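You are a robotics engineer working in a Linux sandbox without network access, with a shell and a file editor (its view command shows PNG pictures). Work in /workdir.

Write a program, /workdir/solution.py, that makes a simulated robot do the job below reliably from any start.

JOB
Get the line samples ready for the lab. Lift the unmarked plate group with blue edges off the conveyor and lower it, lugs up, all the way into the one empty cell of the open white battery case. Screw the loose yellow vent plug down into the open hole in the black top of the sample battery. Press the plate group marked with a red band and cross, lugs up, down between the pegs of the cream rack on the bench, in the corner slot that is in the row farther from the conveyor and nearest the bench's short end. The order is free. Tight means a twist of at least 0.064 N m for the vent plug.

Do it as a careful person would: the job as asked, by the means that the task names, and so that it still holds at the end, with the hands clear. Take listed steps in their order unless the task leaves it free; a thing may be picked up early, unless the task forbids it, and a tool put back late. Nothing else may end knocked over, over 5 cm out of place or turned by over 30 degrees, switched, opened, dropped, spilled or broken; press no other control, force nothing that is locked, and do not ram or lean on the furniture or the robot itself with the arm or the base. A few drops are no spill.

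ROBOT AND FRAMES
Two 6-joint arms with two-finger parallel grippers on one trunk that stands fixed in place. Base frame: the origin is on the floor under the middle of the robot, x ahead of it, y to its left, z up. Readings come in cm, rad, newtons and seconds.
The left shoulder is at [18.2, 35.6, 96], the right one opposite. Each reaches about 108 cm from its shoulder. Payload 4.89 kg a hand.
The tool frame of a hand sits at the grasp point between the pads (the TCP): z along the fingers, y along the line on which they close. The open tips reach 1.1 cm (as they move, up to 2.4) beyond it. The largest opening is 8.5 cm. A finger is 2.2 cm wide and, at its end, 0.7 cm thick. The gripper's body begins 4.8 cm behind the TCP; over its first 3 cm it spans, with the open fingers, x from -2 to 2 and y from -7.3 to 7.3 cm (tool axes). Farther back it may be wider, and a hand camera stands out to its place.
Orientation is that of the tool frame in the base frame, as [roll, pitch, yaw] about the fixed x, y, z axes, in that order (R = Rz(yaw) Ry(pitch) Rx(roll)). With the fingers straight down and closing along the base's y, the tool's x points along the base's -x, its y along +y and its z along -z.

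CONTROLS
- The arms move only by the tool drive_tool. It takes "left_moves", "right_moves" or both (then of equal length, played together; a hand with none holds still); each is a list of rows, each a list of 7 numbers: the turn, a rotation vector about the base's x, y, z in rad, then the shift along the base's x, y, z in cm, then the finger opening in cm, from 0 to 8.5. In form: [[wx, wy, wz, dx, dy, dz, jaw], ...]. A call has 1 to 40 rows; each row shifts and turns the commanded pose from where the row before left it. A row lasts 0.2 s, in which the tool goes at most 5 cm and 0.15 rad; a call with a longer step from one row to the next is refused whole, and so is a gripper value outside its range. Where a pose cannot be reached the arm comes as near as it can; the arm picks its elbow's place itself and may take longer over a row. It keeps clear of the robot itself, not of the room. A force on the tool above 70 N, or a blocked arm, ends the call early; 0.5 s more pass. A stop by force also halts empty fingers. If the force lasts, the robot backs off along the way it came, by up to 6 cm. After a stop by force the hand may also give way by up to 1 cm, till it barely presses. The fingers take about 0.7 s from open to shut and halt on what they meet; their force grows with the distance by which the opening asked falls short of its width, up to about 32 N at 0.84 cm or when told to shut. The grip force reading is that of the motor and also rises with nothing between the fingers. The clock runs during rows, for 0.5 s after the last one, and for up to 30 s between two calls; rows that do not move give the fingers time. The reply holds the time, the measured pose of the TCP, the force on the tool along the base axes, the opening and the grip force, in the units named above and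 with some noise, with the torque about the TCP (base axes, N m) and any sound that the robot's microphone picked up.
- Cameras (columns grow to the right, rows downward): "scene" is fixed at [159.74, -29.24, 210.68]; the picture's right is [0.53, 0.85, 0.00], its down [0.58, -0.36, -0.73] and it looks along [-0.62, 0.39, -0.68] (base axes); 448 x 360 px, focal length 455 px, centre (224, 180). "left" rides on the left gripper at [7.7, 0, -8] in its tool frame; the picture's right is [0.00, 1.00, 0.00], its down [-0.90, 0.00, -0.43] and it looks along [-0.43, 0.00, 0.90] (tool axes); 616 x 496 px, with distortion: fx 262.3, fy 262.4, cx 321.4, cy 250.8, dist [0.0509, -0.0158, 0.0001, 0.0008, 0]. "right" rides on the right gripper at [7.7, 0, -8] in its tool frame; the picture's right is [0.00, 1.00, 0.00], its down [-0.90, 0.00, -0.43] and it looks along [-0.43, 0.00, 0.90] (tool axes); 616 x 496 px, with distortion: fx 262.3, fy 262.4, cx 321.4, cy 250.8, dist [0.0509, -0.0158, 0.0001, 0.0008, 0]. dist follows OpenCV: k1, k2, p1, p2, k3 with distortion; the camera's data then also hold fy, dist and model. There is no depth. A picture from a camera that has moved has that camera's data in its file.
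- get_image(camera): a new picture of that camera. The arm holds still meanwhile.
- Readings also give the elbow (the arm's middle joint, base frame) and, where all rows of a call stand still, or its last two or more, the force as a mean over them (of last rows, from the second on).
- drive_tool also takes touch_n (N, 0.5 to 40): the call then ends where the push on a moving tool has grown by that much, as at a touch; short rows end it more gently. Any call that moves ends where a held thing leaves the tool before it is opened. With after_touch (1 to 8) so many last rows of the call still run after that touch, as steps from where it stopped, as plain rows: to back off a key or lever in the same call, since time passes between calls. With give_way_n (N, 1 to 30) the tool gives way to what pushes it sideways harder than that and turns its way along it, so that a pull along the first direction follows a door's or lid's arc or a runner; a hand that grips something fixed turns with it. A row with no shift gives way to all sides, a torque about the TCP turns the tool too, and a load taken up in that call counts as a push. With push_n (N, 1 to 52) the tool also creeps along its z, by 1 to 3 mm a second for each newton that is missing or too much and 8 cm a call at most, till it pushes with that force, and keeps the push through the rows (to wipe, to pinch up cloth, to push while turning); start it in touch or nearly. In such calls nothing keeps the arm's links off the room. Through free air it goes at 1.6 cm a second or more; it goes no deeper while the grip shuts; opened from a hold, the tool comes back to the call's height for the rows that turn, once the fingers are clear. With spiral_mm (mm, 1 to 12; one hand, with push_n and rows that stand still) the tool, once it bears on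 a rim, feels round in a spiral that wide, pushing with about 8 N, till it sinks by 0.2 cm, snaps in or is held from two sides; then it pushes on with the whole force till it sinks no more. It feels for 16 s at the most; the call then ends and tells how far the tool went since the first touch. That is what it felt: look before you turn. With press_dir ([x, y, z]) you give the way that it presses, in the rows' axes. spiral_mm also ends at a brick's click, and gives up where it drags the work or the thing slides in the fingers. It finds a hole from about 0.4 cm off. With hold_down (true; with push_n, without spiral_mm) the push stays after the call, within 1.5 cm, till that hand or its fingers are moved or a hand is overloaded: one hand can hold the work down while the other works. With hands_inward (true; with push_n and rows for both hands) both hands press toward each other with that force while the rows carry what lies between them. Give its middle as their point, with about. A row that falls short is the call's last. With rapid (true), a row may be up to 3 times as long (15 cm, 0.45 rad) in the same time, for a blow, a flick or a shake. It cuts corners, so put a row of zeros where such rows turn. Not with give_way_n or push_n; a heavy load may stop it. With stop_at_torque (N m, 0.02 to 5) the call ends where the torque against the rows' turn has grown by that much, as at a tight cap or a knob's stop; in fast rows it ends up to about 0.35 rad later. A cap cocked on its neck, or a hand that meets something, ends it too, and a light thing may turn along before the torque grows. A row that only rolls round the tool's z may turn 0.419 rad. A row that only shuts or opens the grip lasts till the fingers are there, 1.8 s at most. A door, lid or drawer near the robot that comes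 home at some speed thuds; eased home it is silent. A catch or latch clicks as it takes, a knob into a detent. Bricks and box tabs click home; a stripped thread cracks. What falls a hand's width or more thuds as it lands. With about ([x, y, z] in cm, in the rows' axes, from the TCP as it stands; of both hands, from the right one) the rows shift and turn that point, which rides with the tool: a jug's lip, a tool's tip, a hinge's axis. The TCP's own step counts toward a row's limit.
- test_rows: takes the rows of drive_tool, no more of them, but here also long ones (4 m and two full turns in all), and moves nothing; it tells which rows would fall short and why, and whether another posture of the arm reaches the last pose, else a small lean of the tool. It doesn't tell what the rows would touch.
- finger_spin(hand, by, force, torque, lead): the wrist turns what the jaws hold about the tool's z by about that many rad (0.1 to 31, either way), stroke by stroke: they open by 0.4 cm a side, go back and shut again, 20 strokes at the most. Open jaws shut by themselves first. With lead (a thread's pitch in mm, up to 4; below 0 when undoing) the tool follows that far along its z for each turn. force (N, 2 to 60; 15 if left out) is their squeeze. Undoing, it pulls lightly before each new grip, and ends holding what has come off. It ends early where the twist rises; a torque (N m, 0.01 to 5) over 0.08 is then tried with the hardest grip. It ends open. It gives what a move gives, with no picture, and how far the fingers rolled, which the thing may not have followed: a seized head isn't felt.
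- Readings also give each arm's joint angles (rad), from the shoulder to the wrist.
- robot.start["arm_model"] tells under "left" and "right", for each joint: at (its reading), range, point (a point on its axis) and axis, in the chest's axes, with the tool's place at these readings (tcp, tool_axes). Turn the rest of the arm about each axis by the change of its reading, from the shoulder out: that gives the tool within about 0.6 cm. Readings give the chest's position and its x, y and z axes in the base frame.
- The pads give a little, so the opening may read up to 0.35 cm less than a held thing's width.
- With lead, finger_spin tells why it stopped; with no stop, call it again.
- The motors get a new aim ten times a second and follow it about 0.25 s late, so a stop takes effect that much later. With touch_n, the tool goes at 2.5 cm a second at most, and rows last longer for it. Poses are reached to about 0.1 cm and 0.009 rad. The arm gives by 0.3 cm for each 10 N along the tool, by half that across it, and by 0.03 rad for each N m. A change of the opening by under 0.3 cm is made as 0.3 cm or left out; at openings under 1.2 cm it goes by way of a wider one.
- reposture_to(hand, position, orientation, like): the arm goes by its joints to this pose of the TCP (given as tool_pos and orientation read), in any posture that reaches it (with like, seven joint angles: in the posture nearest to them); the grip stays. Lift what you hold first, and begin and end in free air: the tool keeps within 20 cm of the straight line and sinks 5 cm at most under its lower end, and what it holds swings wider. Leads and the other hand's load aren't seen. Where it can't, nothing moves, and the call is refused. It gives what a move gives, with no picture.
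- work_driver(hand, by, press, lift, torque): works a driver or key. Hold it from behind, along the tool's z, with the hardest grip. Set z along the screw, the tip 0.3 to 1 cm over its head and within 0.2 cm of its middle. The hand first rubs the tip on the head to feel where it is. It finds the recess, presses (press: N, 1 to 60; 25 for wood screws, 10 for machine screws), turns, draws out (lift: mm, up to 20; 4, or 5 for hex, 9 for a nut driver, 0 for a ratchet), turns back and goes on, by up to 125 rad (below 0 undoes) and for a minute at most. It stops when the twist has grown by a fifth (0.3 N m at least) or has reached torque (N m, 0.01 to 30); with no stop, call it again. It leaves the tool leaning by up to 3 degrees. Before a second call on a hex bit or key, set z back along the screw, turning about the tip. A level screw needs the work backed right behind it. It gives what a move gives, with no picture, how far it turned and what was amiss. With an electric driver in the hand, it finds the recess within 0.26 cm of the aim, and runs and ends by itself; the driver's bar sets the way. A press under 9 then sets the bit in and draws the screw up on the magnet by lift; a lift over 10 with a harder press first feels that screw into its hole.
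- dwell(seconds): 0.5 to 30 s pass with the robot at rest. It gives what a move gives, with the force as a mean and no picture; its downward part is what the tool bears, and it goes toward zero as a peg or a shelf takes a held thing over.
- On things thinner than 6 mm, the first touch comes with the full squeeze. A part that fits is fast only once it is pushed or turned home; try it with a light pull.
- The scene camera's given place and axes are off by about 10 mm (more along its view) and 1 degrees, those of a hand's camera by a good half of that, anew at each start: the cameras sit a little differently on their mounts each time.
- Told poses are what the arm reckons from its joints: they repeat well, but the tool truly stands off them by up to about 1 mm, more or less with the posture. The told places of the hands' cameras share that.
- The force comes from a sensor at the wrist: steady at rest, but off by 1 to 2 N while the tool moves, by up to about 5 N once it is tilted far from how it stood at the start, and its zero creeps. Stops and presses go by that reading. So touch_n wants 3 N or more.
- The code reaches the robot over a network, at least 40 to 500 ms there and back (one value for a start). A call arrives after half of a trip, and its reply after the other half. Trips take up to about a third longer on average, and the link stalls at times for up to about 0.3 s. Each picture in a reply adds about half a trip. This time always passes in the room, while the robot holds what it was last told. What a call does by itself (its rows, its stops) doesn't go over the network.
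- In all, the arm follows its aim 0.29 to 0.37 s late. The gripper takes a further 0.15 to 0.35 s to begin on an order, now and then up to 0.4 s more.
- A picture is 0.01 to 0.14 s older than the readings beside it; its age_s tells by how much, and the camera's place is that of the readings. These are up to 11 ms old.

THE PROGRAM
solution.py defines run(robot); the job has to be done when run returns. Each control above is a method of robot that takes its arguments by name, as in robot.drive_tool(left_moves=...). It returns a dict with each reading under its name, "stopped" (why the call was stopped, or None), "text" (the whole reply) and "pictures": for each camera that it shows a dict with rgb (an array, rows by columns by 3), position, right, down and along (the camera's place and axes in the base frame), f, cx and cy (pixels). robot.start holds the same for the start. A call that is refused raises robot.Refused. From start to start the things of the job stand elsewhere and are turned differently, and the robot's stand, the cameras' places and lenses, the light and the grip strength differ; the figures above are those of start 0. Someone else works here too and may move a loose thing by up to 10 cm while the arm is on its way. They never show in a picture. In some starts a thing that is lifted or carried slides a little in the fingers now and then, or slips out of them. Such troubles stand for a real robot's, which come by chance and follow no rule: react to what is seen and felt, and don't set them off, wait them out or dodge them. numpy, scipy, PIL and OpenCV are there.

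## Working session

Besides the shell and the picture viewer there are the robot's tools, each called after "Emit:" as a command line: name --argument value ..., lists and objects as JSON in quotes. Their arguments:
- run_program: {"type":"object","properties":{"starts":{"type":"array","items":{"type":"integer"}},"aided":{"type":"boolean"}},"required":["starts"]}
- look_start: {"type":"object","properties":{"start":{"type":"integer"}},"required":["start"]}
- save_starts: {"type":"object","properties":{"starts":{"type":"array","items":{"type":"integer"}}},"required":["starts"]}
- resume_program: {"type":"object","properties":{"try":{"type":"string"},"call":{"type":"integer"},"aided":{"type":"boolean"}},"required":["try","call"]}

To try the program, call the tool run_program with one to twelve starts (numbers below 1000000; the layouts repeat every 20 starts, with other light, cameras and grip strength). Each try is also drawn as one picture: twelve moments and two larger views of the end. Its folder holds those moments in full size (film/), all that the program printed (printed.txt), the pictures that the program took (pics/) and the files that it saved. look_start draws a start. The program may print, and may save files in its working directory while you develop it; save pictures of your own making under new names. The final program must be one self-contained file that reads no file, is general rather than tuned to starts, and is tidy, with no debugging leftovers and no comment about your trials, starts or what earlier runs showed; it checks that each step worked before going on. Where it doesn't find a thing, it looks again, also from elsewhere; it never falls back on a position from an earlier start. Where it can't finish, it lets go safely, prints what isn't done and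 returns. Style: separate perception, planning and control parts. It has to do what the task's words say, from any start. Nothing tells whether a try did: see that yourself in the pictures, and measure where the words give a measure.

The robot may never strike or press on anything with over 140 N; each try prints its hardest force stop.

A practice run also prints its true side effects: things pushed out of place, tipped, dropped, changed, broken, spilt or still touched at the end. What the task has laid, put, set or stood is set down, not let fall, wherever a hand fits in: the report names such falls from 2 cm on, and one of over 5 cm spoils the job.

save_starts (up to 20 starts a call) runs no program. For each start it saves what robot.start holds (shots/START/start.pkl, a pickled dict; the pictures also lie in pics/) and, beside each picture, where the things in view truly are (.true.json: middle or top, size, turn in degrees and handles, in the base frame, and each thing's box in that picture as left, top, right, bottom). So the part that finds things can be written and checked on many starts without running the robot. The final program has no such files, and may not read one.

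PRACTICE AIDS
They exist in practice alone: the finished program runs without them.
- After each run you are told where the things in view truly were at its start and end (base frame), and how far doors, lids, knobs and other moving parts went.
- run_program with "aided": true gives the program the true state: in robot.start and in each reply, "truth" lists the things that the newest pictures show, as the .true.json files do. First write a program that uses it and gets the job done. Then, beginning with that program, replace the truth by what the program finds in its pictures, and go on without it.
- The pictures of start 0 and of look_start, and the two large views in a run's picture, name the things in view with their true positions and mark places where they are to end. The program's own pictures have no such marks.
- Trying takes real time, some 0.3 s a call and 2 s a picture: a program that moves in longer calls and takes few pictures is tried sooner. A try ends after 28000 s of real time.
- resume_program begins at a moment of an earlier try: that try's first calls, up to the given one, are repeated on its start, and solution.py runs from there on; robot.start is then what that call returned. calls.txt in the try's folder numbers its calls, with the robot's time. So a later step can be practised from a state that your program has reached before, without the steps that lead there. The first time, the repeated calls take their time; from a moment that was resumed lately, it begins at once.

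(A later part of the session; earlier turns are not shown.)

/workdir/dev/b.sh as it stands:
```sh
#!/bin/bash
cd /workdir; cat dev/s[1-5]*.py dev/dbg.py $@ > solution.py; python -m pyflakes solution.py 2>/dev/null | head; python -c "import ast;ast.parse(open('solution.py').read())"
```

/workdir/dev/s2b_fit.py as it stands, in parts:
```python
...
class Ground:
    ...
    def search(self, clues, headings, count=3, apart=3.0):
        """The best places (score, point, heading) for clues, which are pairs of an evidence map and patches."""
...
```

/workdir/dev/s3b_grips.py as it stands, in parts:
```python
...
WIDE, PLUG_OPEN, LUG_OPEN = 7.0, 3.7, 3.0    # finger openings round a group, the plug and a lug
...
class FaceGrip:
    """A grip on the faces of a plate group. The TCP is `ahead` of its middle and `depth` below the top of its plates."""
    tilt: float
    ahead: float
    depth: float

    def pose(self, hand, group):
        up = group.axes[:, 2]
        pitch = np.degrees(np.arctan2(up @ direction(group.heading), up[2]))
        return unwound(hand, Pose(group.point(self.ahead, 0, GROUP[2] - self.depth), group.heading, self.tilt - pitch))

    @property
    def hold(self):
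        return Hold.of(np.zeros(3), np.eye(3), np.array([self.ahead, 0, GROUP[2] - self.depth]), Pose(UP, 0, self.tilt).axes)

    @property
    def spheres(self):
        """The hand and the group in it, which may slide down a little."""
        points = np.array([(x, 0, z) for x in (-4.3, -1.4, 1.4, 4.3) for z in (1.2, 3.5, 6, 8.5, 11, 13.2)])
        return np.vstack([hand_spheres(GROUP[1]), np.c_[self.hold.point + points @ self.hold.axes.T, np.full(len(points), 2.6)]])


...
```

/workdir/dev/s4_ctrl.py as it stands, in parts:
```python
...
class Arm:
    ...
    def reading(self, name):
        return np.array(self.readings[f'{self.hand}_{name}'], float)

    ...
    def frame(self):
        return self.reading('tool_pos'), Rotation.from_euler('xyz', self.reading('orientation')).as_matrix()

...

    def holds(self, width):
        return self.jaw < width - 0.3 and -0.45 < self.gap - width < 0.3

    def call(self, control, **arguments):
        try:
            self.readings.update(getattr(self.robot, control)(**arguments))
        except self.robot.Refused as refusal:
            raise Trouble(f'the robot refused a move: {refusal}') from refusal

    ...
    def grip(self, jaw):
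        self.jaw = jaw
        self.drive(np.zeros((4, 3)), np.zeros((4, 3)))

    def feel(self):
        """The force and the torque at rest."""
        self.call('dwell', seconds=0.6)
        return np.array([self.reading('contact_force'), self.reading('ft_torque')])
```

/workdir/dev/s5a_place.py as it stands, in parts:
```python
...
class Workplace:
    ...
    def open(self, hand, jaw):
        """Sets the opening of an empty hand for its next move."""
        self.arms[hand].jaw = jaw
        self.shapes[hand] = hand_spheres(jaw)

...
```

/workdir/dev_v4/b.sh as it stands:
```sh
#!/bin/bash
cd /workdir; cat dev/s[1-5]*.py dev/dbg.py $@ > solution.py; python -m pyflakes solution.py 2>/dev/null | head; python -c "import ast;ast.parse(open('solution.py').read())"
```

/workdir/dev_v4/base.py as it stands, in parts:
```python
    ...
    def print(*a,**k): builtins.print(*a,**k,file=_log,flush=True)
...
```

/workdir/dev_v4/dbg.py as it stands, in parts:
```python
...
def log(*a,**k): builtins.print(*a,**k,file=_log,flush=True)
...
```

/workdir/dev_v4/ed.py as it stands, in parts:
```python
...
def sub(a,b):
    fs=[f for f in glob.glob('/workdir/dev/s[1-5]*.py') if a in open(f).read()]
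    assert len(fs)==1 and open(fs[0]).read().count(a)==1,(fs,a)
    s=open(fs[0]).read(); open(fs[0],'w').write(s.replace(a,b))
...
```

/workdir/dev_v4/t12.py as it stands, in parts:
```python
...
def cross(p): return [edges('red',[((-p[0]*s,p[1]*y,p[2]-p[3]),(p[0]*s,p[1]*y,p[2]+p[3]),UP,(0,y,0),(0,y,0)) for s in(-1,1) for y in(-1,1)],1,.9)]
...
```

```bash
cd /workdir && cat dev/s5b_job.py; cat dev/lg.sh dev/tr.py dev/sh.py dev/t20.py
```

```text
# ======================================================================================================
# The job
# ======================================================================================================

TRIES = 4
TIGHT = 0.064               # N m
FEELS = sorted(itertools.product((0, 0.3, -0.3, 0.6, -0.6), (0, 0.3, -0.3)), key=np.linalg.norm)[:11]


class Step:
    """One of the three parts of the job: work on it, make sure that it is done, and try again if it is not."""
    title, hand, kind, width, opening = '', 'right', None, GROUP[1], WIDE

    def __init__(self, place):
        self.place, self.arm = place, place.arms[self.hand]
        self.hold = None            # how the thing sits in the hand
        self.way_up = []            # the poses by which it was lifted
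        self.way_back = None        # a free pose that the hand can go straight back to from a tight place

    def complete(self):
        for _ in range(TRIES):
            with attempting(self.title):
                self.work()
                self.check()
                return True
            self.recover()
        return False

    def recover(self):
        """Gets the hand clear. What it still holds is set down, what it has lost is looked for."""
        with attempting(f'put the {self.kind.name} back'):
            if self.laden():
                self.back_off()
                self.put_back()
        with attempting('get the hand clear'):
            if self.laden():
                self.arm.meets(-30 * UP, 8, 0.5)
            foot = self.held()[0] if self.hold else None
            self.let_go()
            if foot is not None:
                self.arm.move(plan_lift(self.hand, self.arm.pose, 7), 2.0)
                self.place.trace(self.hand, self.kind, foot)

    def held(self):
        """The held thing's foot and axes."""
        return self.hold.seen_from(*self.arm.frame)

    def laden(self):
        return self.hold is not None and self.arm.gap > 0.5

    def check_hold(self):
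        if not self.arm.holds(self.width):
            raise Trouble(f'the {self.kind.name} is not in the fingers, which are {self.arm.gap:.1f} cm apart')

    def take(self, grip, hold, height):
        """Closes the hand on the thing, after a last look at it from `height` above."""
        hover = plan_lift(self.hand, grip, height)[-1]
        self.place.open(self.hand, self.opening)
        self.place.go(self.hand, hover, tolerance=0.2)
        self.place.confirm(self.kind, [self.place.picture(self.hand)])
        self.way_back = hover
        if self.arm.meets(grip.point - self.arm.pose.point, 6, 1.0):
            raise Trouble(f'the fingers met something on their way to the {self.kind.name}')
        self.arm.grip(0)
        self.hold, self.way_up = hold, [grip]

    def lift(self, foot_z, shape):
        """Lifts the thing until its foot is at `foot_z`."""
        path = plan_lift(self.hand, self.way_up[0], max(3.0, foot_z - self.held()[0][2]))
        self.place.shapes[self.hand] = shape
        self.way_up, self.way_back = self.way_up + path, None
        self.arm.move(path, 1.0)
        self.check_hold()

    def carry(self, goal):
        self.place.go(self.hand, goal, 2.5, 0.25, self.kind)
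        self.check_hold()

    def put_back(self):
        self.carry(self.way_up[-1])
        self.way_back = self.way_up[-1]
        if not self.arm.move(self.way_up[::-1], 0.5, touch_n=10):
            self.arm.meets(-0.5 * UP, 6)
        self.let_go()

    def let_go(self, opening=None):
        self.place.open(self.hand, opening or self.opening)
        self.arm.grip(self.arm.jaw)
        self.hold = None
        self.back_off()

    def back_off(self):
        goal, self.way_back = self.way_back, None
        if goal:
            self.arm.move([goal], 1.2)

    def feel_top(self, hand, point, heading, tilt, force, above=2.5):
        """Presses on a point with the shut fingers; returns how much higher than that it was met."""
        arm, pose = self.place.arms[hand], lug_pose(point, heading, tilt, 0.0, 0.0)
        self.place.open(hand, 0.0)
        self.place.go(hand, pose.shifted(above * UP), tolerance=0.15)
        arm.meets(-(above + 1.8) * UP, force, 0.2)
        excess = arm.pose.point[2] - pose.point[2]
        arm.shift(2.5 * UP)
        return excess


class GroupStep(Step):
    held_model = None

    def held_box(self):
        return Box.of(*self.held(), WITH_LUGS)

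    def over(self, pocket, z):
        return self.hold.pose_for(self.hand, replace(pocket, foot=at_height(pocket.foot, z)))

    def measure_hold(self, views):
        """The group may have slid or turned between the fingers."""
        foot, axes = self.held()
        fit = max((fit_edges(views, self.held_model, foot - slide * UP, axes, [1.2, 0.2, 0.8, 0, 7, 0]) for slide in range(4)),
                  key=lambda fit: fit.score)
        if fit.samples < 20 or fit.score < 0.45:
            raise Trouble(f'the {self.kind.name} does not show in the hand as it should')
        self.hold = Hold.of(fit.point, fit.axes, *self.arm.frame)

    def enter(self, pocket, rim_z):
        """Feels the foot of the held group in past the rim of a pocket, a little aside if it bears on the rim."""
        self.way_back = self.over(pocket, rim_z + 3)
        self.arm.reach([self.way_back], 1.0)
        for x, y in FEELS:
            aim = self.over(replace(pocket, foot=pocket.point(x, y)), rim_z - 2)
            self.arm.reach([replace(aim, point=at_height(aim.point, self.arm.pose.point[2]))], 1.0)
            if not self.arm.meets((aim.point[2] - self.arm.pose.point[2]) * UP, 3.5):
                return
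            self.arm.shift(UP)
            self.check_hold()
        raise Trouble(f'the {self.kind.name} does not go in')


class RackRedGroup(GroupStep):
    title, kind, held_model = 'press the red-marked plate group into the rack', RED_GROUP, RED_GROUP_MODEL + BLUE_GROUP_MODEL
    pressed = False

    def find_slot(self):
        place = self.place
        if place.conveyor is None:
            place.locate('left', BLUE_GROUP)
        rack, views = place.locate('right', PEG_RACK, lambda box: rack_slot(box, place.conveyor).foot)
        return rack_slot(rack, place.conveyor), views

    def work(self):
        if self.pressed:
            return
        place, rim_z = self.place, BENCH_Z + RACK[2]
        slot, _ = self.find_slot()
        group, _ = place.locate('right', RED_GROUP)
        group, grip, slot = plan_bench_grip('right', group, slot, place.obstacles('right', RED_GROUP))
        self.take(grip.pose('right', group), grip.hold, 8)
        self.lift(rim_z + 4, grip.spheres)
        self.carry(self.over(slot, rim_z + 4))
        view = place.picture('right')
        self.measure_hold([view])
        self.enter(slot, rim_z)
        self.arm.shift((slot.foot[2] - self.held()[0][2] - 1.5) * UP, 0.5, touch_n=20)
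        place.note(RED_GROUP, slot)
        self.way_back = self.arm.pose.shifted(8 * UP)
        self.let_go(6.0)
        self.pressed = True

    def check(self):
        slot, views = self.find_slot()
        fit = fit_edges(views, RED_GROUP_MODEL, slot.foot, slot.axes, [0.8, 0.8, 1.5, 0, 0, 0])
        self.pressed = RED_GROUP.convincing(fit) and np.linalg.norm(fit.point - slot.foot) < 0.6
        if not self.pressed:
            self.place.trace('right', RED_GROUP, slot.point(0, 0, RACK[2]))
            raise Trouble('the group does not show at the bottom of its slot')


class LoadBlueGroup(GroupStep):
    title, hand, kind, held_model = 'lower the blue-edged plate group into the case', 'left', BLUE_GROUP, BLUE_GROUP_MODEL
    cell_x = None

    def cell(self, case):
        foot = case.point(self.cell_x, 0, CASE_FLOOR)
        return min(both_ways(Box(foot, case.heading + 90, WITH_LUGS)),
                   key=lambda way: abs(wrap(way.heading - bearing(foot - arm_base('left')))))

    def cell_is_empty(self):
        case, views = self.place.locate('left', OPEN_CASE)
        empty = empty_cells(views, case)
        if len(empty) > 1 or not empty and self.cell_x is None:
            raise Trouble(f'the case shows {len(empty)} empty cells')
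        if empty:
            self.cell_x = empty[0]
        return bool(empty)

    def work(self):
        place, rim_z = self.place, BENCH_Z + CASE[2]
        seen_outside = self.cell_x is not None and BLUE_GROUP in place.places
        if not seen_outside and not self.cell_is_empty():
            return
        group, grip = self.within_reach()
        self.take(grip.pose('left', group), grip.hold, 5)
        self.lift(rim_z + 4, grip.spheres)
        self.carry(self.over(self.cell(place.places[OPEN_CASE]), rim_z + 4))
        cell = self.line_up()
        self.enter(cell, rim_z)
        pose = self.arm.pose
        lowest = pose.point[2] - tip_reach(GROUP[1]) * cosd(pose.tilt) - 1.1 * sind(pose.tilt)
        if self.arm.meets((rim_z + 0.6 - lowest) * UP, 10, 0.5):
            raise Trouble('the group sticks in the cell')
        self.hand_over(cell)

    def check(self):
        """The cell has to show plates, and the lug has to be felt as low as it is with the group on the floor."""
        place = self.place
        if self.cell_is_empty():
            raise Trouble('the cell is still empty')
        place.park('left')
        cell = self.cell(place.places[OPEN_CASE])
        heading, tilt = plan_lug_grip('right', cell, cell.foot[2], place.obstacles('right', OPEN_CASE))
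        excess = self.feel_top('right', cell.point(LUG_X, 0, WITH_LUGS[2]), heading, tilt, 10, 5)
        if abs(excess) > 0.5:
            raise Trouble(f'the lug of the group in the case stands {excess:.1f} cm too high')

    def within_reach(self):
        """The group and a grip for it. If it stands too far off on the conveyor, it is first drawn nearer."""
        place = self.place
        for _ in range(3):
            group, _ = place.locate('left', BLUE_GROUP)
            obstacles = place.obstacles('left', BLUE_GROUP)
            if plan := plan_belt_grip('left', group, place.conveyor, obstacles):
                return plan
            path = plan_drag('left', group, place.conveyor, obstacles)
            self.take(path[0], Hold.of(group.foot, group.axes, path[0].point, path[0].axes), 4)
            self.hold, self.way_back = None, None
            self.arm.move(path[1:], 0.7, touch_n=30)
            place.note(BLUE_GROUP, replace(group, foot=group.foot + at_height(self.arm.pose.point - path[0].point, 0)))
            self.way_back = self.arm.pose.shifted(4 * UP - 3 * direction(group.heading))
            self.let_go()
        raise Trouble('the group on the conveyor stays out of reach')

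    def line_up(self):
        """The second hand looks at the hanging group and the case together; returns the cell as it sees it."""
        place = self.place
        place.open('right', 8.5)
        views = place.look('right', at_height(self.held()[0], BENCH_Z + CASE[2] + 4), 26, 25, (-10, 25), [])
        self.check_hold()
        self.measure_hold(views + [place.picture('left')])
        return self.cell(place.confirm(OPEN_CASE, views, [self.held_box()]))

    def hand_over(self, cell):
        """The fingers that hold the faces do not fit into the cell, so the second hand lowers the group by a lug."""
        second = self.place.arms['right']
        height = self.take_lug(cell)
        self.way_back = self.arm.pose.drawn_back(8)
        self.place.note(BLUE_GROUP, None)
        self.let_go(5.5)
        second.shift(-0.25 * direction(cell.heading) - 1.0 * UP, 0.4)
        second.shift((0.3 - height) * UP, 0.4, touch_n=14)
        self.free_second_hand()

    def take_lug(self, cell):
        """The second hand feels for the top of the free lug and grips it; returns how high the group hangs."""
        place, second = self.place, self.place.arms['right']
        place.shapes['left'] = hand_spheres(GROUP[1])
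        group = replace(cell, foot=at_height(cell.foot, self.held()[0][2]))
        heading, tilt = plan_lug_grip('right', group, cell.foot[2], place.obstacles('right', OPEN_CASE, BLUE_GROUP))
        lug = group.point(LUG_X, 0, WITH_LUGS[2])
        for _ in range(3):
            lug = lug + self.feel_top('right', lug, heading, tilt, 3) * UP
            self.check_hold()
            grip = lug_pose(lug, heading, tilt, LUG_DEPTH)
            place.open('right', LUG_OPEN)
            second.reach([grip.shifted(2 * UP)], 1.0)
            if not second.meets(grip.point - second.pose.point, 5, 0.4):
                second.grip(0)
                if second.holds(LUG_WIDTH):
                    return lug[2] - WITH_LUGS[2] - cell.foot[2]
            self.free_second_hand()
        raise Trouble('the second hand gets no hold of the lug')

    def free_second_hand(self):
        second = self.place.arms['right']
        if second.pose.point[2] < BENCH_Z + CASE[2] + 8:
            self.place.open('right', LUG_WIDTH + 0.5)
            second.grip(second.jaw)
            second.shift(4 * UP)

    def recover(self):
        with attempting('get the second hand clear'):
            self.free_second_hand()
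            self.place.park('right')
        super().recover()


class ScrewInPlug(Step):
    title, kind, width, opening = 'screw the vent plug into the sample battery', LOOSE_PLUG, 2 * PLUG_RADIUS, PLUG_OPEN + 1
    vent, plan, tight = None, None, False

    def hole_is_open(self):
        battery, views = self.place.locate('right', SAMPLE_BATTERY)
        vents = open_vents(views, battery)
        if len(vents) > 1 or not vents and self.plan is None:
            raise Trouble(f'the battery shows {len(vents)} open holes')
        if vents:
            self.vent, self.tight = vents[0], False
        return bool(vents)

    def hole(self):
        return self.place.places[SAMPLE_BATTERY].point(self.vent, VENT_Y, BATTERY[2])

    def work(self):
        if self.hole_is_open():
            self.bring()
        elif not self.tight:
            self.return_to_plug()
        if not self.tight:
            self.screw()

    def check(self):
        if self.hole_is_open():
            raise Trouble('the hole is still open')

    def bring(self):
        """Picks the plug up and sets it on the neck of its hole."""
        place, arm = self.place, self.arm
        plug, _ = place.locate('right', LOOSE_PLUG)
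        self.plan = plan = plan_plug('right', plug, place.places[SAMPLE_BATTERY], self.vent,
                                     place.obstacles('right', LOOSE_PLUG, SAMPLE_BATTERY))
        grip = unwound('right', plug_pose(plug.foot, plan.pick_heading, plan.tilt))
        self.take(grip, Hold.of(plug.foot, turn(grip.heading), grip.point, grip.axes), 6)
        self.check_hold()
        self.lift(self.hole()[2] + 3.5, hand_spheres(self.width))
        seated = self.hold.pose_for('right', Box(self.hole(), plan.first, plug.size))
        self.carry(seated.shifted(3.5 * UP))
        place.confirm(SAMPLE_BATTERY, [place.picture('right')])
        self.way_back = seated.shifted(4 * UP)
        arm.reach([seated.shifted(1.8 * UP)], 1.0, 0.08)
        if not arm.meets(-2.1 * UP, 4, 0.15):
            raise Trouble('the plug met no neck')
        self.hold = None
        place.note(LOOSE_PLUG, None)

    def return_to_plug(self):
        """Brings the open fingers round the plug that already sits on its neck."""
        grip = plug_pose(self.hole() + 0.4 * UP, self.plan.first, self.plan.tilt)
        self.place.note(LOOSE_PLUG, None)
        self.place.open('right', PLUG_OPEN)
        self.place.go('right', grip.shifted(3 * UP), tolerance=0.1)
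        self.way_back = self.arm.pose
        if self.arm.meets(-3 * UP, 5):
            raise Trouble('the fingers met something on their way round the plug')
        self.arm.grip(0)

    def screw(self):
        """Turns stroke by stroke until the plug stands against the fingers with more than the twist asked for."""
        arm, axis, span, firm_strokes = self.arm, self.hole(), self.plan.first - self.plan.last, 0
        squeeze = self.width - 0.2 - 0.84 * min(1.0, 24 / float(arm.reading('gripper_force')))
        shares = np.linspace(0, 1, int(span / 4) + 2)
        points, axes = stacked([arm.pose.turned_about(axis, -span * share) for share in shares])
        for stroke in range(int(900 / span)):
            arm.grip(squeeze)
            self.check_hold()
            sink = THREAD_LEAD * span / 360 if arm.pose.point[2] > plug_pose(axis, 0, self.plan.tilt).point[2] + 0.12 else 0
            arm.follow(points - np.outer(sink * shares, UP), axes)
            loaded, lever = arm.feel(), arm.frame[0] - axis
            arm.grip(PLUG_OPEN)
            force, torque = loaded - arm.feel()
            twist = torque[2] + np.cross(lever, force)[2] / 100
            firm_strokes = firm_strokes + 1 if twist > 1.4 * TIGHT else 0
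            if firm_strokes == 2:
                self.tight, self.way_back = True, arm.pose.shifted(4 * UP)
                self.let_go(PLUG_OPEN)
                return
            arm.follow(points[::-1], axes[::-1])
        raise Trouble('the plug does not come tight')

    def let_go(self, opening=None):
        super().let_go(opening or PLUG_OPEN)


def run(robot):
    place = Workplace(robot)
    for hand in ('right', 'left'):
        with attempting('look over the room'):
            place.survey(hand, IN_SIGHT[hand])
    undone = [step(place) for step in (ScrewInPlug, RackRedGroup, LoadBlueGroup)]
    for _ in range(2):
        undone = [step for step in undone if not step.complete()]
    for hand in PARKED:
        with attempting(f'draw the {hand} hand back'):
            place.park(hand)
    print(f'Not done: {"; ".join(step.title for step in undone)}.' if undone else 'The job is done.')
#!/bin/bash
# usage: lg.sh RUN [extra grep -v pattern]
grep -v "survey/\|look/go\|go/reach\|find/fit${2:+\\|$2}" /workdir/runs/$1/log.txt | sed 's/  */ /g; s/\[ /[/g; s/ \]/]/g' | cut -c1-${W:-190}
import pickle,sys,numpy as np
S,F=pickle.load(open(f'runs/{sys.argv[1]}/shots.pkl','rb')); last={}
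for i,s in enumerate(S):
    for t in s['truth']:
        if t['name'] in('plate group','red-crossed plate group','empty battery case','dry sample battery','fourth rack slot') or (t['name']=='vent plug' and abs(t['centre'][2]-108.2)>.15):
            c=np.array(t.get('centre',t.get('top')))
            if t['name'] not in last or np.linalg.norm(last[t['name']]-c)>.15:
                if t['name'] in last: print(i,s['name'],t['name'],c,'yaw',t.get('yaw'),'tilt',t.get('tilt'),'tcp',s['frames']['left' if t['name']=='plate group' else 'right'][0])
                last[t['name']]=c
exec(open('dev/t15.py').read().split("if __name__")[0])
import sys
def shots(run):
    S,F=pickle.load(open(glob.glob(f'runs/{run}*/shots.pkl')[0],'rb')); V_=[]
    for s in S:
        p=dict(s['pic']); p['rgb']=cv2.imdecode(p['rgb'],1); v=View(p,s['gap']); v.mount(s['error']); v.shot=s; V_.append(v)
    for h in('left','right'):
        for v in [v for v in V_ if v.shot['hand']==h][:6]: v.mount(next((w.shot['error'] for w in V_ if w.shot['hand']==h and w.shot['error'].any()),np.zeros(6)))
    return V_,F
if __name__=='__main__':
    V_,F=shots(sys.argv[1]); ids=list(map(int,sys.argv[2:])); k=1 if len(ids)<5 else .75
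    ims=[cv2.putText(cv2.resize(V_[i].rgb[:,:,::-1],None,fx=k,fy=k,interpolation=cv2.INTER_AREA),str(i),(5,20),0,.6,(0,255,0),2) for i in ids]
    mont(ims,min(len(ids),2 if len(ids)==4 else 3 if len(ids)<7 else 4))
exec(open('dev/data.py').read())
import json
def layout(s):
    T={}; plugs=[]
    for f in glob.glob(f'shots/{s}/pics/*.true.json'):
        d=json.load(open(f)); d=d if isinstance(d,list) else d.get('things',d)
        for t in d:
            T[t['name']]=t
    slot=at_height(T['plate group']['centre']-56.8*U-21.7*V,90.8); b=T['dry sample battery']
    blue=Box(at_height(T['plate group']['centre'],92),45,WITH_LUGS)
    red=at_height(T['red-crossed plate group']['centre'],90) if 'red-crossed plate group' in T else slot+[-39.6,-.7,-.8]
    return dict(slot=Box(slot,45,WITH_LUGS),rack=Box(slot+10.25*U-11.25*V-.8*UP,45,RACK),blue=blue,red=Box(red,45,WITH_LUGS),case=Box(red+[26.2,16.3,0],45,CASE),
      bat=Box(at_height(b['centre'],90),b['yaw']+90,SAMPLE_BATTERY.size),plug=Box(at_height(slot-16.5*U+11.45*V,90),0,LOOSE_PLUG.size))
if __name__=='__main__':
  for s in range(20):
    L=layout(s); F=furniture(L['rack'],L['blue']); t=time.time(); o=[]
    def tr(f):
        try: return f()
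        except Trouble as e: return str(e)
    obs=F+[L['case'],L['rack']]+battery_parts(L['bat'])
    r=tr(lambda:plan_bench_grip('right',L['red'],L['slot'],obs))
    if isinstance(r,str): o.append(r)
    else:
        g,G,sl=r; a=G.pose('right',g).shifted(9.6*UP); b=G.pose('right',sl).shifted(8.8*UP)
        w=tr(lambda:route('right',a,b,G.spheres,obs,True))
        o+=[(g.heading,G.tilt,G.depth,sl.heading),w if isinstance(w,str) else [(*p.point.round().astype(int).tolist(),int(p.heading)) for p in w[:-1]]]
    r=tr(lambda:plan_plug('right',L['plug'],L['bat'],CELL_X[0],F[1:]+[L['case'],L['red'],L['rack']])); o.append(r if isinstance(r,str) else 't%d pick %d %d..%d'%(r.tilt,r.pick_heading,r.first,r.last))
    g=L['blue']
    while (G:=plan_belt_grip('left',g,L['blue'],F+[L['case']])) is None:
        P=plan_drag('left',g,L['blue'],F+[L['case']]); o.append('drag t%d'%(P[0].tilt)); g=Box(g.point(-5.2),45,WITH_LUGS)
    g,G=G; P0=G.pose('left',g); P=plan_lift('left',P0,18); o.append('t%d lift %s'%(G.tilt,np.array([(P0.point-p.point)@U for p in P[::3]]).round(1)))
    c=Box(L["case"].point(CELL_X[3],0,4.2),-45,WITH_LUGS)
    w=tr(lambda:route('left',P[-1],G.pose('left',c).shifted(15.8*UP),G.spheres,obs,True)); o.append(w if isinstance(w,str) else len(w))
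    other=Spheres(body('left',[G.pose('left',c)],hand_spheres(3.8))[1][0])
    o.append(tr(lambda:'%d %d'%plan_lug_grip('right',c,90.4,F+[other,L['bat'],L['slot']])))
    print(s,*o,'%.1fs'%(time.time()-t))
```

```bash
cd /workdir && ls runs | tail -8; W=170 dev/lg.sh 026*_1* 2>/dev/null | grep -n "PRINT\|screw\|bring\|return_to" | head -70
```

```text
024_start13
024_start4
024_start9
025_start2
026_start0
026_start1
026_start3
026_start5
```

```bash
cd /workdir && W=150 dev/lg.sh 026_start1 | grep "PRINT\|screw\|bring\|return_to" | head -120
```

```text
#39 100 r bring/take/grip [63. -4.89 92.6] 123/0.1 F [1. -0.3 0.2] T [0.03 0.13 0.01] g 2.64 23.3 
#40 105 r bring/lift/move [62.91 -4.9 113.5] 123/0.1 F [1. -0.7 0.] T [0.1 0.14 0.] g 2.64 24.5 
#41 107 r work/bring/carry [65.85 -8.26 113.51] 106/0.0 F [0.5 -0.4 0.3] T [0.06 0.09 0.] g 5.96 0.1 heard: thud
#42 108 r bring/carry/shift [65.85 -8.26 113.51] 106/0.1 F [0.4 -0.4 0.4] T [0.06 0.06 0.] g 5.96 0.0 
#43 110 r bring/carry/grip [65.85 -8.26 113.51] 106/0.1 F [0.4 -0.3 0.5] T [0.03 0.06 0.01] g 0.0 17.7 
PRINT DROP loo 3 17 [65.9 -8.3 110.9]
PRINT Trying to screw the vent plug into the sample battery: dropped.
PRINT TRACE (array([65.5, -7.8, 90.9]), 0, 0) true [([65.5, -7.8, 90.8], 22.0, 0)]
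#68 155 r bring/take/grip [65.55 -7.8 92.43] 40/0.0 F [0.7 -0.5 0.] T [0.06 0.08 0.01] g 2.68 23.9 
#69 160 r bring/lift/move [65.45 -7.78 113.56] 40/0.1 F [0.8 -0.5 0.3] T [0.06 0.1 0.] g 2.68 24.3 
#72 164 r bring/reach/move [82.09 -25.73 111.78] 47/-0.2 F [0.5 0. 0.2] T [0. 0.08 0.01] g 2.68 23.5 
#73 165 r bring/reach/move [82.27 -25.7 111.82] 47/-0.2 F [0.7 0.3 0.8] T [-0.05 0.09 0.02] g 2.68 23.8 
#74 168 r bring/meets/shift [82.24 -25.69 110.31] 47/-0.0 F [-0.2 -0.3 1.7] T [0.04 0.04 0.] g 2.68 24.2 {'touch_n': 4} TOUCH
#75 169 r bring/meets/shift [82.23 -25.69 110.31] 47/-0.0 F [-0.1 -0.6 1.7] T [0.04 0.02 0.] g 2.68 24.1 {'touch_n': 4} TOUCH
#76 171 r work/screw/grip [82.23 -25.69 110.31] 47/-0.0 F [0.2 -0.3 0.8] T [0.02 0.03 0.] g 2.68 23.6 
#77 175 r work/screw [82.23 -25.6 110.28] -23/0.1 F [2.4 2.1 0.7] T [0.07 0.04 0.03] g 2.68 23.8 
#78 176 r work/screw/feel [82.23 -25.61 110.28] -23/0.1 F [3. 2.5 0.4] T [0.06 0.05 0.03] g 2.68 24.2 
#79 178 r work/screw/grip [82.19 -25.68 110.27] -23/-0.0 F [0.3 0.2 0.] T [-0.03 0.05 0.] g 3.72 0.1 
#80 179 r work/screw/feel [82.19 -25.68 110.28] -23/-0.0 F [0.1 0. 0.2] T [0. 0.01 0.] g 3.72 0.0 
#81 183 r work/screw [82.23 -25.68 110.31] 47/-0.0 F [0.3 -0.6 0.5] T [0.1 0.03 -0.01] g 3.72 0.0 
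#82 185 r work/screw/grip [82.19 -25.63 110.32] 47/-0.1 F [-1.1 1. 0.] T [0.18 0.2 -0.01] g 2.68 21.2 
#83 189 r work/screw [82.16 -25.53 110.22] -22/-0.1 F [-1.5 3.6 0.1] T [0.15 -0.02 0.03] g 2.68 21.2 
#84 190 r work/screw/feel [82.17 -25.53 110.22] -23/-0.2 F [-0.6 3.4 0.3] T [0.14 0.08 0.] g 2.68 21.2 
#85 192 r work/screw/grip [82.2 -25.71 110.31] -23/0.1 F [0.8 -0.2 0.1] T [0.03 0.12 0.01] g 3.68 0.1 
#86 194 r work/screw/feel [82.2 -25.71 110.31] -23/0.1 F [0.6 -0.3 -0.2] T [0.05 0.1 0.01] g 3.68 0.1 
#87 198 r work/screw [82.28 -25.63 110.3] 47/0.0 F [0.3 -0.6 0.4] T [0.09 0.05 0.01] g 3.68 0.0 
#88 200 r work/screw/grip [82.19 -25.64 110.29] 47/-0.0 F [-1. 1.4 0.5] T [0.07 0.11 0.02] g 2.64 21.1 
#89 204 r work/screw [82.15 -25.52 110.23] -22/-0.0 F [0.2 4.3 0.5] T [0.08 0.17 0.02] g 2.64 20.7 
#90 206 r work/screw/feel [82.15 -25.52 110.23] -23/-0.0 F [-0.4 4.1 0.3] T [0.13 0.13 0.02] g 2.64 21.1 
#91 208 r work/screw/grip [82.15 -25.51 110.23] -23/-0.0 F [0.6 -0.2 0.4] T [0.04 0.07 0.01] g 3.68 0.1 
#92 209 r work/screw/feel [82.15 -25.51 110.23] -23/-0.0 F [0.6 -0.2 0.6] T [0.04 0.07 0.] g 3.68 0.0 
#93 213 r work/screw [82.24 -25.66 110.27] 47/0.0 F [0.7 0.3 0.2] T [-0.05 0.1 0.01] g 3.68 0.0 
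#94 215 r work/screw/grip [82.2 -25.61 110.27] 47/0.0 F [-1.3 1.7 0.4] T [0.05 0.12 0.01] g 2.68 21.2 
#95 219 r work/screw [82.18 -25.55 110.22] -23/-0.1 F [-0.7 3.3 -0.2] T [0.23 -0.01 0.01] g 2.68 21.5 
#96 220 r work/screw/feel [82.19 -25.55 110.22] -23/-0.2 F [-0.9 3. 0.] T [0.26 0.02 0.01] g 2.68 21.9 
#97 222 r work/screw/grip [82.22 -25.67 110.34] -23/-0.0 F [0.8 -0.7 0.1] T [0.08 0.1 0.] g 3.72 0.0 
#98 223 r work/screw/feel [82.22 -25.67 110.34] -23/-0.0 F [0.6 -0.7 0.1] T [0.1 0.08 -0.01] g 3.72 0.1 
#99 228 r work/screw [82.23 -25.65 110.32] 47/-0.0 F [1.2 -0.4 1.] T [0.05 0.18 0.] g 3.72 0.1 
#100 229 r work/screw/grip [82.2 -25.62 110.32] 47/-0.0 F [0.1 1.4 0.8] T [-0.01 0.18 0.03] g 2.68 21.1 
#101 234 r work/screw [82.24 -25.56 110.25] -22/-0.1 F [0.6 3.2 0.3] T [0.11 0.12 0.15] g 2.68 21.2 
#102 235 r work/screw/feel [82.24 -25.56 110.25] -22/-0.1 F [0.8 3.3 0.2] T [0.05 0.12 0.11] g 2.68 20.8 
#103 237 r work/screw/grip [82.25 -25.7 110.25] -23/-0.1 F [0.9 -0.1 0.6] T [0. 0.1 0.] g 3.68 0.0 
#104 238 r work/screw/feel [82.25 -25.7 110.25] -23/-0.1 F [0.7 -0.2 0.6] T [0.02 0.08 0.] g 3.68 0.1 
#105 242 r work/screw [82.24 -25.68 110.3] 47/0.1 F [0.7 -0.5 1.] T [0.07 0.1 0.] g 3.68 0.0 
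#106 244 r work/screw/grip [82.2 -25.62 110.3] 47/0.1 F [-1.2 1.4 0.5] T [0.09 0.13 0.02] g 2.68 21.9 
#107 248 r work/screw [82.2 -25.55 110.31] -22/0.0 F [-0.1 3.6 1.1] T [0.07 0.03 0.14] g 2.68 21.3 
#108 249 r work/screw/feel [82.2 -25.55 110.32] -22/0.0 F [-0.8 3.5 1.1] T [0.02 0.02 0.06] g 2.68 21.8 
#109 252 r work/screw/grip [82.2 -25.54 110.32] -22/0.1 F [0. -0.4 0.9] T [0.04 -0.03 0.] g 3.68 0.0 
#110 253 r work/screw/feel [82.2 -25.54 110.31] -22/0.1 F [0.2 -0.4 1.1] T [0.04 0. 0.] g 3.68 0.1 
#111 257 r work/screw [82.25 -25.67 110.31] 47/0.1 F [0.9 -0.3 1.1] T [0.04 0.12 -0.02] g 3.68 0.1 
#112 259 r work/screw/grip [82.22 -25.63 110.31] 47/0.1 F [-0.7 1.4 1.5] T [0.09 0.16 0.] g 2.68 21.6 
#113 263 r work/screw [82.19 -25.56 110.31] -22/-0.1 F [0.4 3.2 1.] T [0.09 0.16 0.16] g 2.68 21.4 
#114 264 r work/screw/feel [82.19 -25.56 110.3] -23/-0.1 F [1.2 4. 0.5] T [0.01 0.17 0.01] g 2.68 21.1 
#115 266 r work/screw/grip [82.18 -25.54 110.3] -23/0.0 F [1.1 -0.7 0.6] T [0.08 0.15 0.01] g 3.68 0.1 
#116 268 r work/screw/feel [82.19 -25.54 110.3] -23/0.0 F [1.1 -0.6 0.3] T [0.07 0.15 0.] g 3.68 0.0 
#117 272 r work/screw [82.21 -25.69 110.28] 47/0.1 F [0.7 -0.4 0.1] T [0.04 0.1 0.01] g 3.68 0.0 
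#118 274 r work/screw/grip [82.18 -25.65 110.31] 47/0.1 F [-0.6 0.7 0.9] T [0.19 0.13 0.04] g 2.68 22.1 
#119 278 r work/screw [82.2 -25.52 110.35] -22/-0.0 F [-1.4 4. 0.2] T [0.11 0.01 0.12] g 2.68 21.3 
#120 279 r work/screw/feel [82.2 -25.52 110.35] -22/-0.1 F [-1.8 3.5 0.5] T [0.18 -0.01 0.08] g 2.68 21.7 
#121 281 r work/screw/grip [82.23 -25.66 110.34] -22/0.3 F [0.8 -0.4 -0.3] T [0.06 0.1 0.] g 3.68 0.1 
#122 282 r work/screw/feel [82.23 -25.66 110.35] -22/0.3 F [0.7 -0.3 -0.4] T [0.04 0.09 0.] g 3.68 0.1 
#123 286 r work/screw [82.26 -25.65 110.26] 47/0.0 F [1.1 -0.4 0.6] T [0.05 0.17 0.02] g 3.68 0.1 
#124 288 r work/screw/grip [82.21 -25.6 110.28] 47/0.0 F [-1.4 1.2 0.9] T [0.09 0.11 0.07] g 2.68 21.7 
#125 292 r work/screw [82.21 -25.55 110.3] -22/0.1 F [0.6 3.9 1.] T [0.14 0.06 0.13] g 2.68 21.6 
#126 294 r work/screw/feel [82.21 -25.56 110.3] -23/-0.0 F [0.5 3.4 0.5] T [0.24 0.03 0.02] g 2.68 21.3 
#127 295 r work/screw/grip [82.24 -25.68 110.26] -23/-0.0 F [1. -0.5 0.2] T [0.08 0.15 0.01] g 3.68 0.1 
#128 297 r work/screw/feel [82.24 -25.68 110.26] -23/-0.0 F [0.9 -0.3 0.2] T [0.05 0.14 0.02] g 3.68 0.0 
#129 301 r work/screw [82.26 -25.68 110.27] 47/0.2 F [0.4 -0.6 1.] T [0.07 0.06 0.03] g 3.68 0.2 
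#130 303 r work/screw/grip [82.21 -25.63 110.28] 47/0.2 F [-1. 1. 1.] T [0.1 0.17 0.03] g 2.68 22.0 
#131 307 r work/screw [82.23 -25.53 110.29] -22/0.1 F [0.7 4. 1.] T [0.14 0.09 0.13] g 2.68 21.2 
#132 308 r work/screw/feel [82.24 -25.54 110.3] -23/0.0 F [-0.7 3.2 1.] T [0.14 0.11 -0.06] g 2.68 21.7 
#133 310 r work/screw/grip [82.25 -25.7 110.29] -23/0.0 F [0.9 -0.2 0.8] T [0. 0.12 0.01] g 3.68 0.0 
#134 311 r work/screw/feel [82.25 -25.7 110.29] -23/0.0 F [0.6 -0.3 0.7] T [0.03 0.09 0.01] g 3.68 0.1 
#135 315 r work/screw [82.26 -25.69 110.3] 47/0.1 F [0.7 -0.6 0.7] T [0.08 0.07 0.03] g 3.68 0.1 
#136 317 r work/screw/grip [82.21 -25.61 110.32] 47/0.1 F [-1.7 1.1 0.8] T [0.1 0.07 0.02] g 2.68 21.7 
#137 322 r work/screw [82.23 -25.56 110.33] -22/-0.2 F [-1.3 3.2 0.2] T [0.23 0.06 0.16] g 2.68 22.2 
#138 323 r work/screw/feel [82.23 -25.56 110.33] -23/-0.2 F [-0.9 3.2 0.4] T [0.27 0.03 0.07] g 2.68 20.6 
#139 325 r work/screw/grip [82.23 -25.55 110.33] -23/-0.2 F [0.5 -1.2 -0.1] T [0.17 0.06 0.01] g 3.68 0.2 
#140 326 r work/screw/feel [82.23 -25.55 110.34] -23/-0.2 F [0.5 -0.9 0.2] T [0.11 0.07 0.01] g 3.68 0.1 
#141 330 r work/screw [82.28 -25.67 110.31] 47/0.1 F [0.6 -0.3 0.7] T [0.04 0.07 0.01] g 3.68 0.0 
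#142 332 r work/screw/grip [82.23 -25.63 110.35] 47/0.1 F [-2.5 1.9 1.] T [-0.01 0.11 0.04] g 2.68 21.8 
#143 336 r work/screw [82.22 -25.54 110.29] -22/0.2 F [0.5 3.4 0.7] T [0.26 0.1 0.13] g 2.68 20.7 
#144 338 r work/screw/feel [82.22 -25.55 110.29] -23/0.0 F [-0.3 2.9 0.2] T [0.18 0.08 -0.05] g 2.68 21.1 
#145 339 r work/screw/grip [82.27 -25.68 110.3] -23/-0.1 F [1.3 -0.7 0.7] T [0.11 0.18 0.01] g 3.68 0.0 
#146 340 r work/screw/feel [82.27 -25.68 110.3] -23/-0.1 F [1.3 -0.4 0.6] T [0.06 0.17 0.01] g 3.68 0.1 
#147 345 r work/screw [82.26 -25.68 110.31] 47/-0.0 F [0.8 -0.5 0.5] T [0.05 0.11 0.01] g 3.68 0.2 
PRINT Trying to screw the vent plug into the sample battery: the plug does not come tight.
#155 358 r return_to_plug/meets/shift [82.21 -25.68 110.43] 47/-0.1 F [0.9 -0.8 1.1] T [0.11 0.12 0.01] g 3.68 0.0 {'touch_n': 5} 
#156 360 r work/return_to_plug/grip [82.18 -25.64 110.45] 47/-0.1 F [-0.9 0.7 1.2] T [0.16 0.18 0.01] g 2.68 23.3 
#157 362 r work/screw/grip [82.18 -25.64 110.45] 47/-0.1 F [-1.2 1. 1.1] T [0.11 0.15 0.02] g 2.68 23.8 
#158 366 r work/screw [82.21 -25.56 110.46] -23/-0.0 F [-0.3 3.3 1.8] T [0.06 0.11 0.15] g 2.68 23.7 
#159 367 r work/screw/feel [82.21 -25.56 110.46] -23/0.0 F [-0.4 2.9 1.4] T [0.14 0.1 0.05] g 2.68 23.8 
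#160 369 r work/screw/grip [82.25 -25.68 110.44] -23/-0.1 F [1.2 -0.2 0.4] T [0.01 0.17 0.01] g 3.68 0.0 
#161 370 r work/screw/feel [82.25 -25.69 110.44] -23/-0.1 F [1.4 -0.1 0.3] T [-0.01 0.18 0.] g 3.68 0.1 
#162 374 r work/screw [82.24 -25.71 110.43] 47/-0.1 F [1.1 -0.3 0.4] T [0.03 0.15 -0.01] g 3.68 0.2 
#163 376 r work/screw/grip [82.19 -25.65 110.46] 47/-0.1 F [-0.9 1.3 0.8] T [0.05 0.17 0.02] g 2.68 22.0 
#164 380 r work/screw [82.23 -25.54 110.43] -23/-0.1 F [-0.4 3.2 0.8] T [0.23 0.07 0.14] g 2.68 21.5 
#165 382 r work/screw/feel [82.23 -25.54 110.43] -23/-0.1 F [-0.5 3.4 0.8] T [0.23 0.09 -0.01] g 2.68 21.2 
#166 384 r work/screw/grip [82.26 -25.68 110.44] -23/-0.1 F [1. -0.1 0.8] T [0.01 0.13 -0.01] g 3.68 0.1 
#167 385 r work/screw/feel [82.26 -25.68 110.44] -23/-0.1 F [1. -0.1 0.9] T [0.01 0.14 -0.01] g 3.68 0.0 
#168 389 r work/screw [82.24 -25.7 110.4] 47/-0.0 F [0.7 -0.2 0.3] T [0.01 0.1 0.] g 3.68 0.1 
#169 391 r work/screw/grip [82.19 -25.67 110.4] 47/0.0 F [-1.4 0.9 -0.2] T [0.15 0.17 0.01] g 2.68 21.8 
#170 395 r work/screw [82.24 -25.55 110.43] -23/-0.1 F [-0.7 2.8 0.2] T [0.21 0.12 0.13] g 2.68 21.5 
#171 396 r work/screw/feel [82.23 -25.55 110.42] -23/-0.1 F [0.1 3.6 0.2] T [0.1 0.18 0.09] g 2.68 20.9 
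#172 398 r work/screw/grip [82.26 -25.71 110.43] -23/-0.1 F [0.7 -0.4 -0.3] T [0.06 0.09 0.] g 3.68 0.0 
#173 399 r work/screw/feel [82.26 -25.71 110.43] -23/-0.1 F [0.9 -0.5 0.1] T [0.06 0.11 0.] g 3.68 0.0 
#174 404 r work/screw [82.24 -25.75 110.42] 47/-0.1 F [1. -0.5 0.4] T [0.04 0.15 0.01] g 3.68 0.1 
#175 405 r work/screw/grip [82.17 -25.66 110.43] 47/-0.1 F [-2. 1.4 0.6] T [0.06 0.08 0.03] g 2.68 21.5 
#176 410 r work/screw [82.22 -25.55 110.42] -23/-0.3 F [0.3 3.2 0.8] T [0.07 0.08 0.15] g 2.68 21.2 
#177 411 r work/screw/feel [82.22 -25.55 110.42] -23/-0.2 F [0.1 3.4 0.6] T [-0.01 0.08 0.01] g 2.68 21.2 
#178 413 r work/screw/grip [82.25 -25.7 110.4] -23/-0.3 F [0.4 -0.3 0.8] T [0.02 0.07 0.] g 3.68 0.1 
#179 414 r work/screw/feel [82.25 -25.7 110.41] -23/-0.3 F [0.7 -0.2 0.7] T [0.02 0.11 -0.01] g 3.68 0.0 
#180 418 r work/screw [82.25 -25.7 110.43] 47/-0.1 F [1.4 -0.3 0.2] T [0.05 0.18 0.01] g 3.68 0.1 
#181 420 r work/screw/grip [82.2 -25.65 110.44] 47/-0.1 F [-0.7 1.3 1.1] T [0.1 0.21 0.03] g 2.68 22.1 
#182 425 r work/screw [82.21 -25.55 110.42] -23/0.0 F [-1. 3.3 0.4] T [0.1 0.09 0.17] g 2.68 21.9 
#183 426 r work/screw/feel [82.21 -25.55 110.42] -23/0.0 F [-1. 3.4 0.2] T [0. 0.11 0.06] g 2.68 21.0 
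#184 428 r work/screw/grip [82.21 -25.54 110.42] -23/0.1 F [0.7 -0.4 0.3] T [0.04 0.09 0.02] g 3.68 0.0 
#185 429 r work/screw/feel [82.21 -25.54 110.42] -23/0.1 F [0.8 -0.8 0.3] T [0.1 0.09 0.02] g 3.68 0.0 
#186 433 r work/screw [82.23 -25.72 110.42] 47/0.1 F [1.6 0.1 0.4] T [-0.03 0.22 0.01] g 3.68 0.1 
#187 435 r work/screw/grip [82.19 -25.67 110.41] 47/0.1 F [-0.3 1.3 0.1] T [0.09 0.21 0.02] g 2.68 22.0 
```

```bash
cd /workdir && python - <<'E'
exec(open('/workdir/dev/ed.py').read())
sub('''            loaded, lever = arm.feel(), arm.frame[0] - axis
            arm.grip(PLUG_OPEN)
            force, torque = loaded - arm.feel()
            twist = torque[2] + np.cross(lever, force)[2] / 100
''','''            loaded, lever = arm.load, arm.frame[0] - axis
            arm.grip(PLUG_OPEN)
            force, torque = loaded - arm.load
            twist = torque[2] + np.cross(lever, force)[2] / 100
''')
sub('''
    def feel(self):
        """The force and the torque at rest."""
        self.call('dwell', seconds=0.6)
        return np.array([self.reading('contact_force'), self.reading('ft_torque')])
''','')
sub('''    def holds(self, width):''','''    @property
    def load(self):
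        return np.array([self.reading('contact_force'), self.reading('ft_torque')])

    def holds(self, width):''')
E
cat dev/ed.py; python - <<'E'
import re,glob,numpy as np
# twist right after the stroke, against the reading after opening, in earlier logs
for f in sorted(glob.glob('/workdir/runs/02[346]*/log.txt')):
    L=[l for l in open(f) if 'screw' in l and l.startswith('#')]; o=[]
    for i,l in enumerate(L[:-2]):
        if 'screw/feel' in L[i+1] and 'screw/grip' in L[i+2] and 'feel' not in l and 'grip' not in l:
            T=lambda l:np.array(re.search(r'T \[([^\]]*)\]',l).group(1).split(),float)
            o.append('%.2f/%.2f'%(T(l)[2]-T(L[i+2])[2],T(L[i+1])[2]-T(L[i+2])[2]))
    print(f.split('/')[3],re.search(r'/(-?[\d.]+) F',L[0]).group(1) if L else '',*o[:13])
E
```

```text
import glob
def sub(a,b):
    fs=[f for f in glob.glob('/workdir/dev/s[1-5]*.py') if a in open(f).read()]
    assert len(fs)==1 and open(fs[0]).read().count(a)==1,(fs,a)
    s=open(fs[0]).read(); open(fs[0],'w').write(s.replace(a,b))
def cut(a,z,b):
    fs=[f for f in glob.glob('/workdir/dev/s[1-5]*.py') if a in open(f).read()]
    assert len(fs)==1 and open(fs[0]).read().count(a)==1,(fs,a)
    s=open(fs[0]).read(); i=s.index(a); j=len(s) if z is None else s.index(z,i+1); open(fs[0],'w').write(s[:i]+b+s[j:])
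023_start0 15.3 0.03/0.01 0.05/0.04 -0.01/0.00 0.36/0.20 0.36/0.25
023_start1 0.2 0.00/0.00 0.04/0.03 0.04/0.04 0.33/0.26 0.30/0.21
023_start2 5.0 -0.02/-0.03 -0.01/-0.01 0.01/0.01 0.35/0.24 0.34/0.26
023_start3 -0.3 0.02/0.02 0.03/0.02 0.02/0.02 0.42/0.22 0.40/0.27
023_start5 34.9 0.05/0.02 0.04/0.04 0.00/0.01 0.04/0.02 0.05/-0.01 0.29/0.13 0.28/0.10 0.31/0.21 0.32/0.16
023_start6 5.1 0.00/0.00 0.02/0.02 0.02/0.02 0.20/0.16 0.35/0.20
023_start7 -0.2 0.02/0.01 0.02/0.03 0.01/0.01 0.50/0.44 0.47/0.41
023_start8 19.7 0.01/-0.03 0.03/0.01 -0.01/-0.02 0.33/0.17 0.42/0.21
024_start10 0.1 0.03/0.00 0.03/0.01 0.03/0.03 0.25/0.10 0.32/0.16
024_start11 
024_start12 4.9 0.00/-0.01 0.02/0.02 0.02/0.03 0.35/0.20 0.26/0.07 0.35/0.22 0.26/0.15
024_start13 
024_start4 5.0 0.02/0.00 0.02/0.02 0.01/0.01 0.37/0.14 0.40/0.27
024_start9 19.9 0.03/0.02 0.01/-0.01 0.03/0.03 0.01/0.01 0.36/0.28 0.36/0.19
026_start0 9.8 0.02/0.03 -0.02/0.00 0.04/0.04 0.44/0.29 0.56/0.49
026_start1 -0.0 0.03/0.03 0.02/-0.01 0.01/0.01 0.01/0.01 0.15/0.11 0.14/0.06 0.15/0.00 0.12/0.08 0.12/0.01 0.12/-0.07 0.15/0.06 0.12/-0.06 0.14/0.04
026_start3 9.9 0.02/0.02 0.04/0.02 0.03/0.02 0.12/0.07 0.39/0.26 0.37/0.18
026_start5 
```

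```bash
cd /workdir && dev/b.sh && grep -c DROP solution.py
```

```text
0
```

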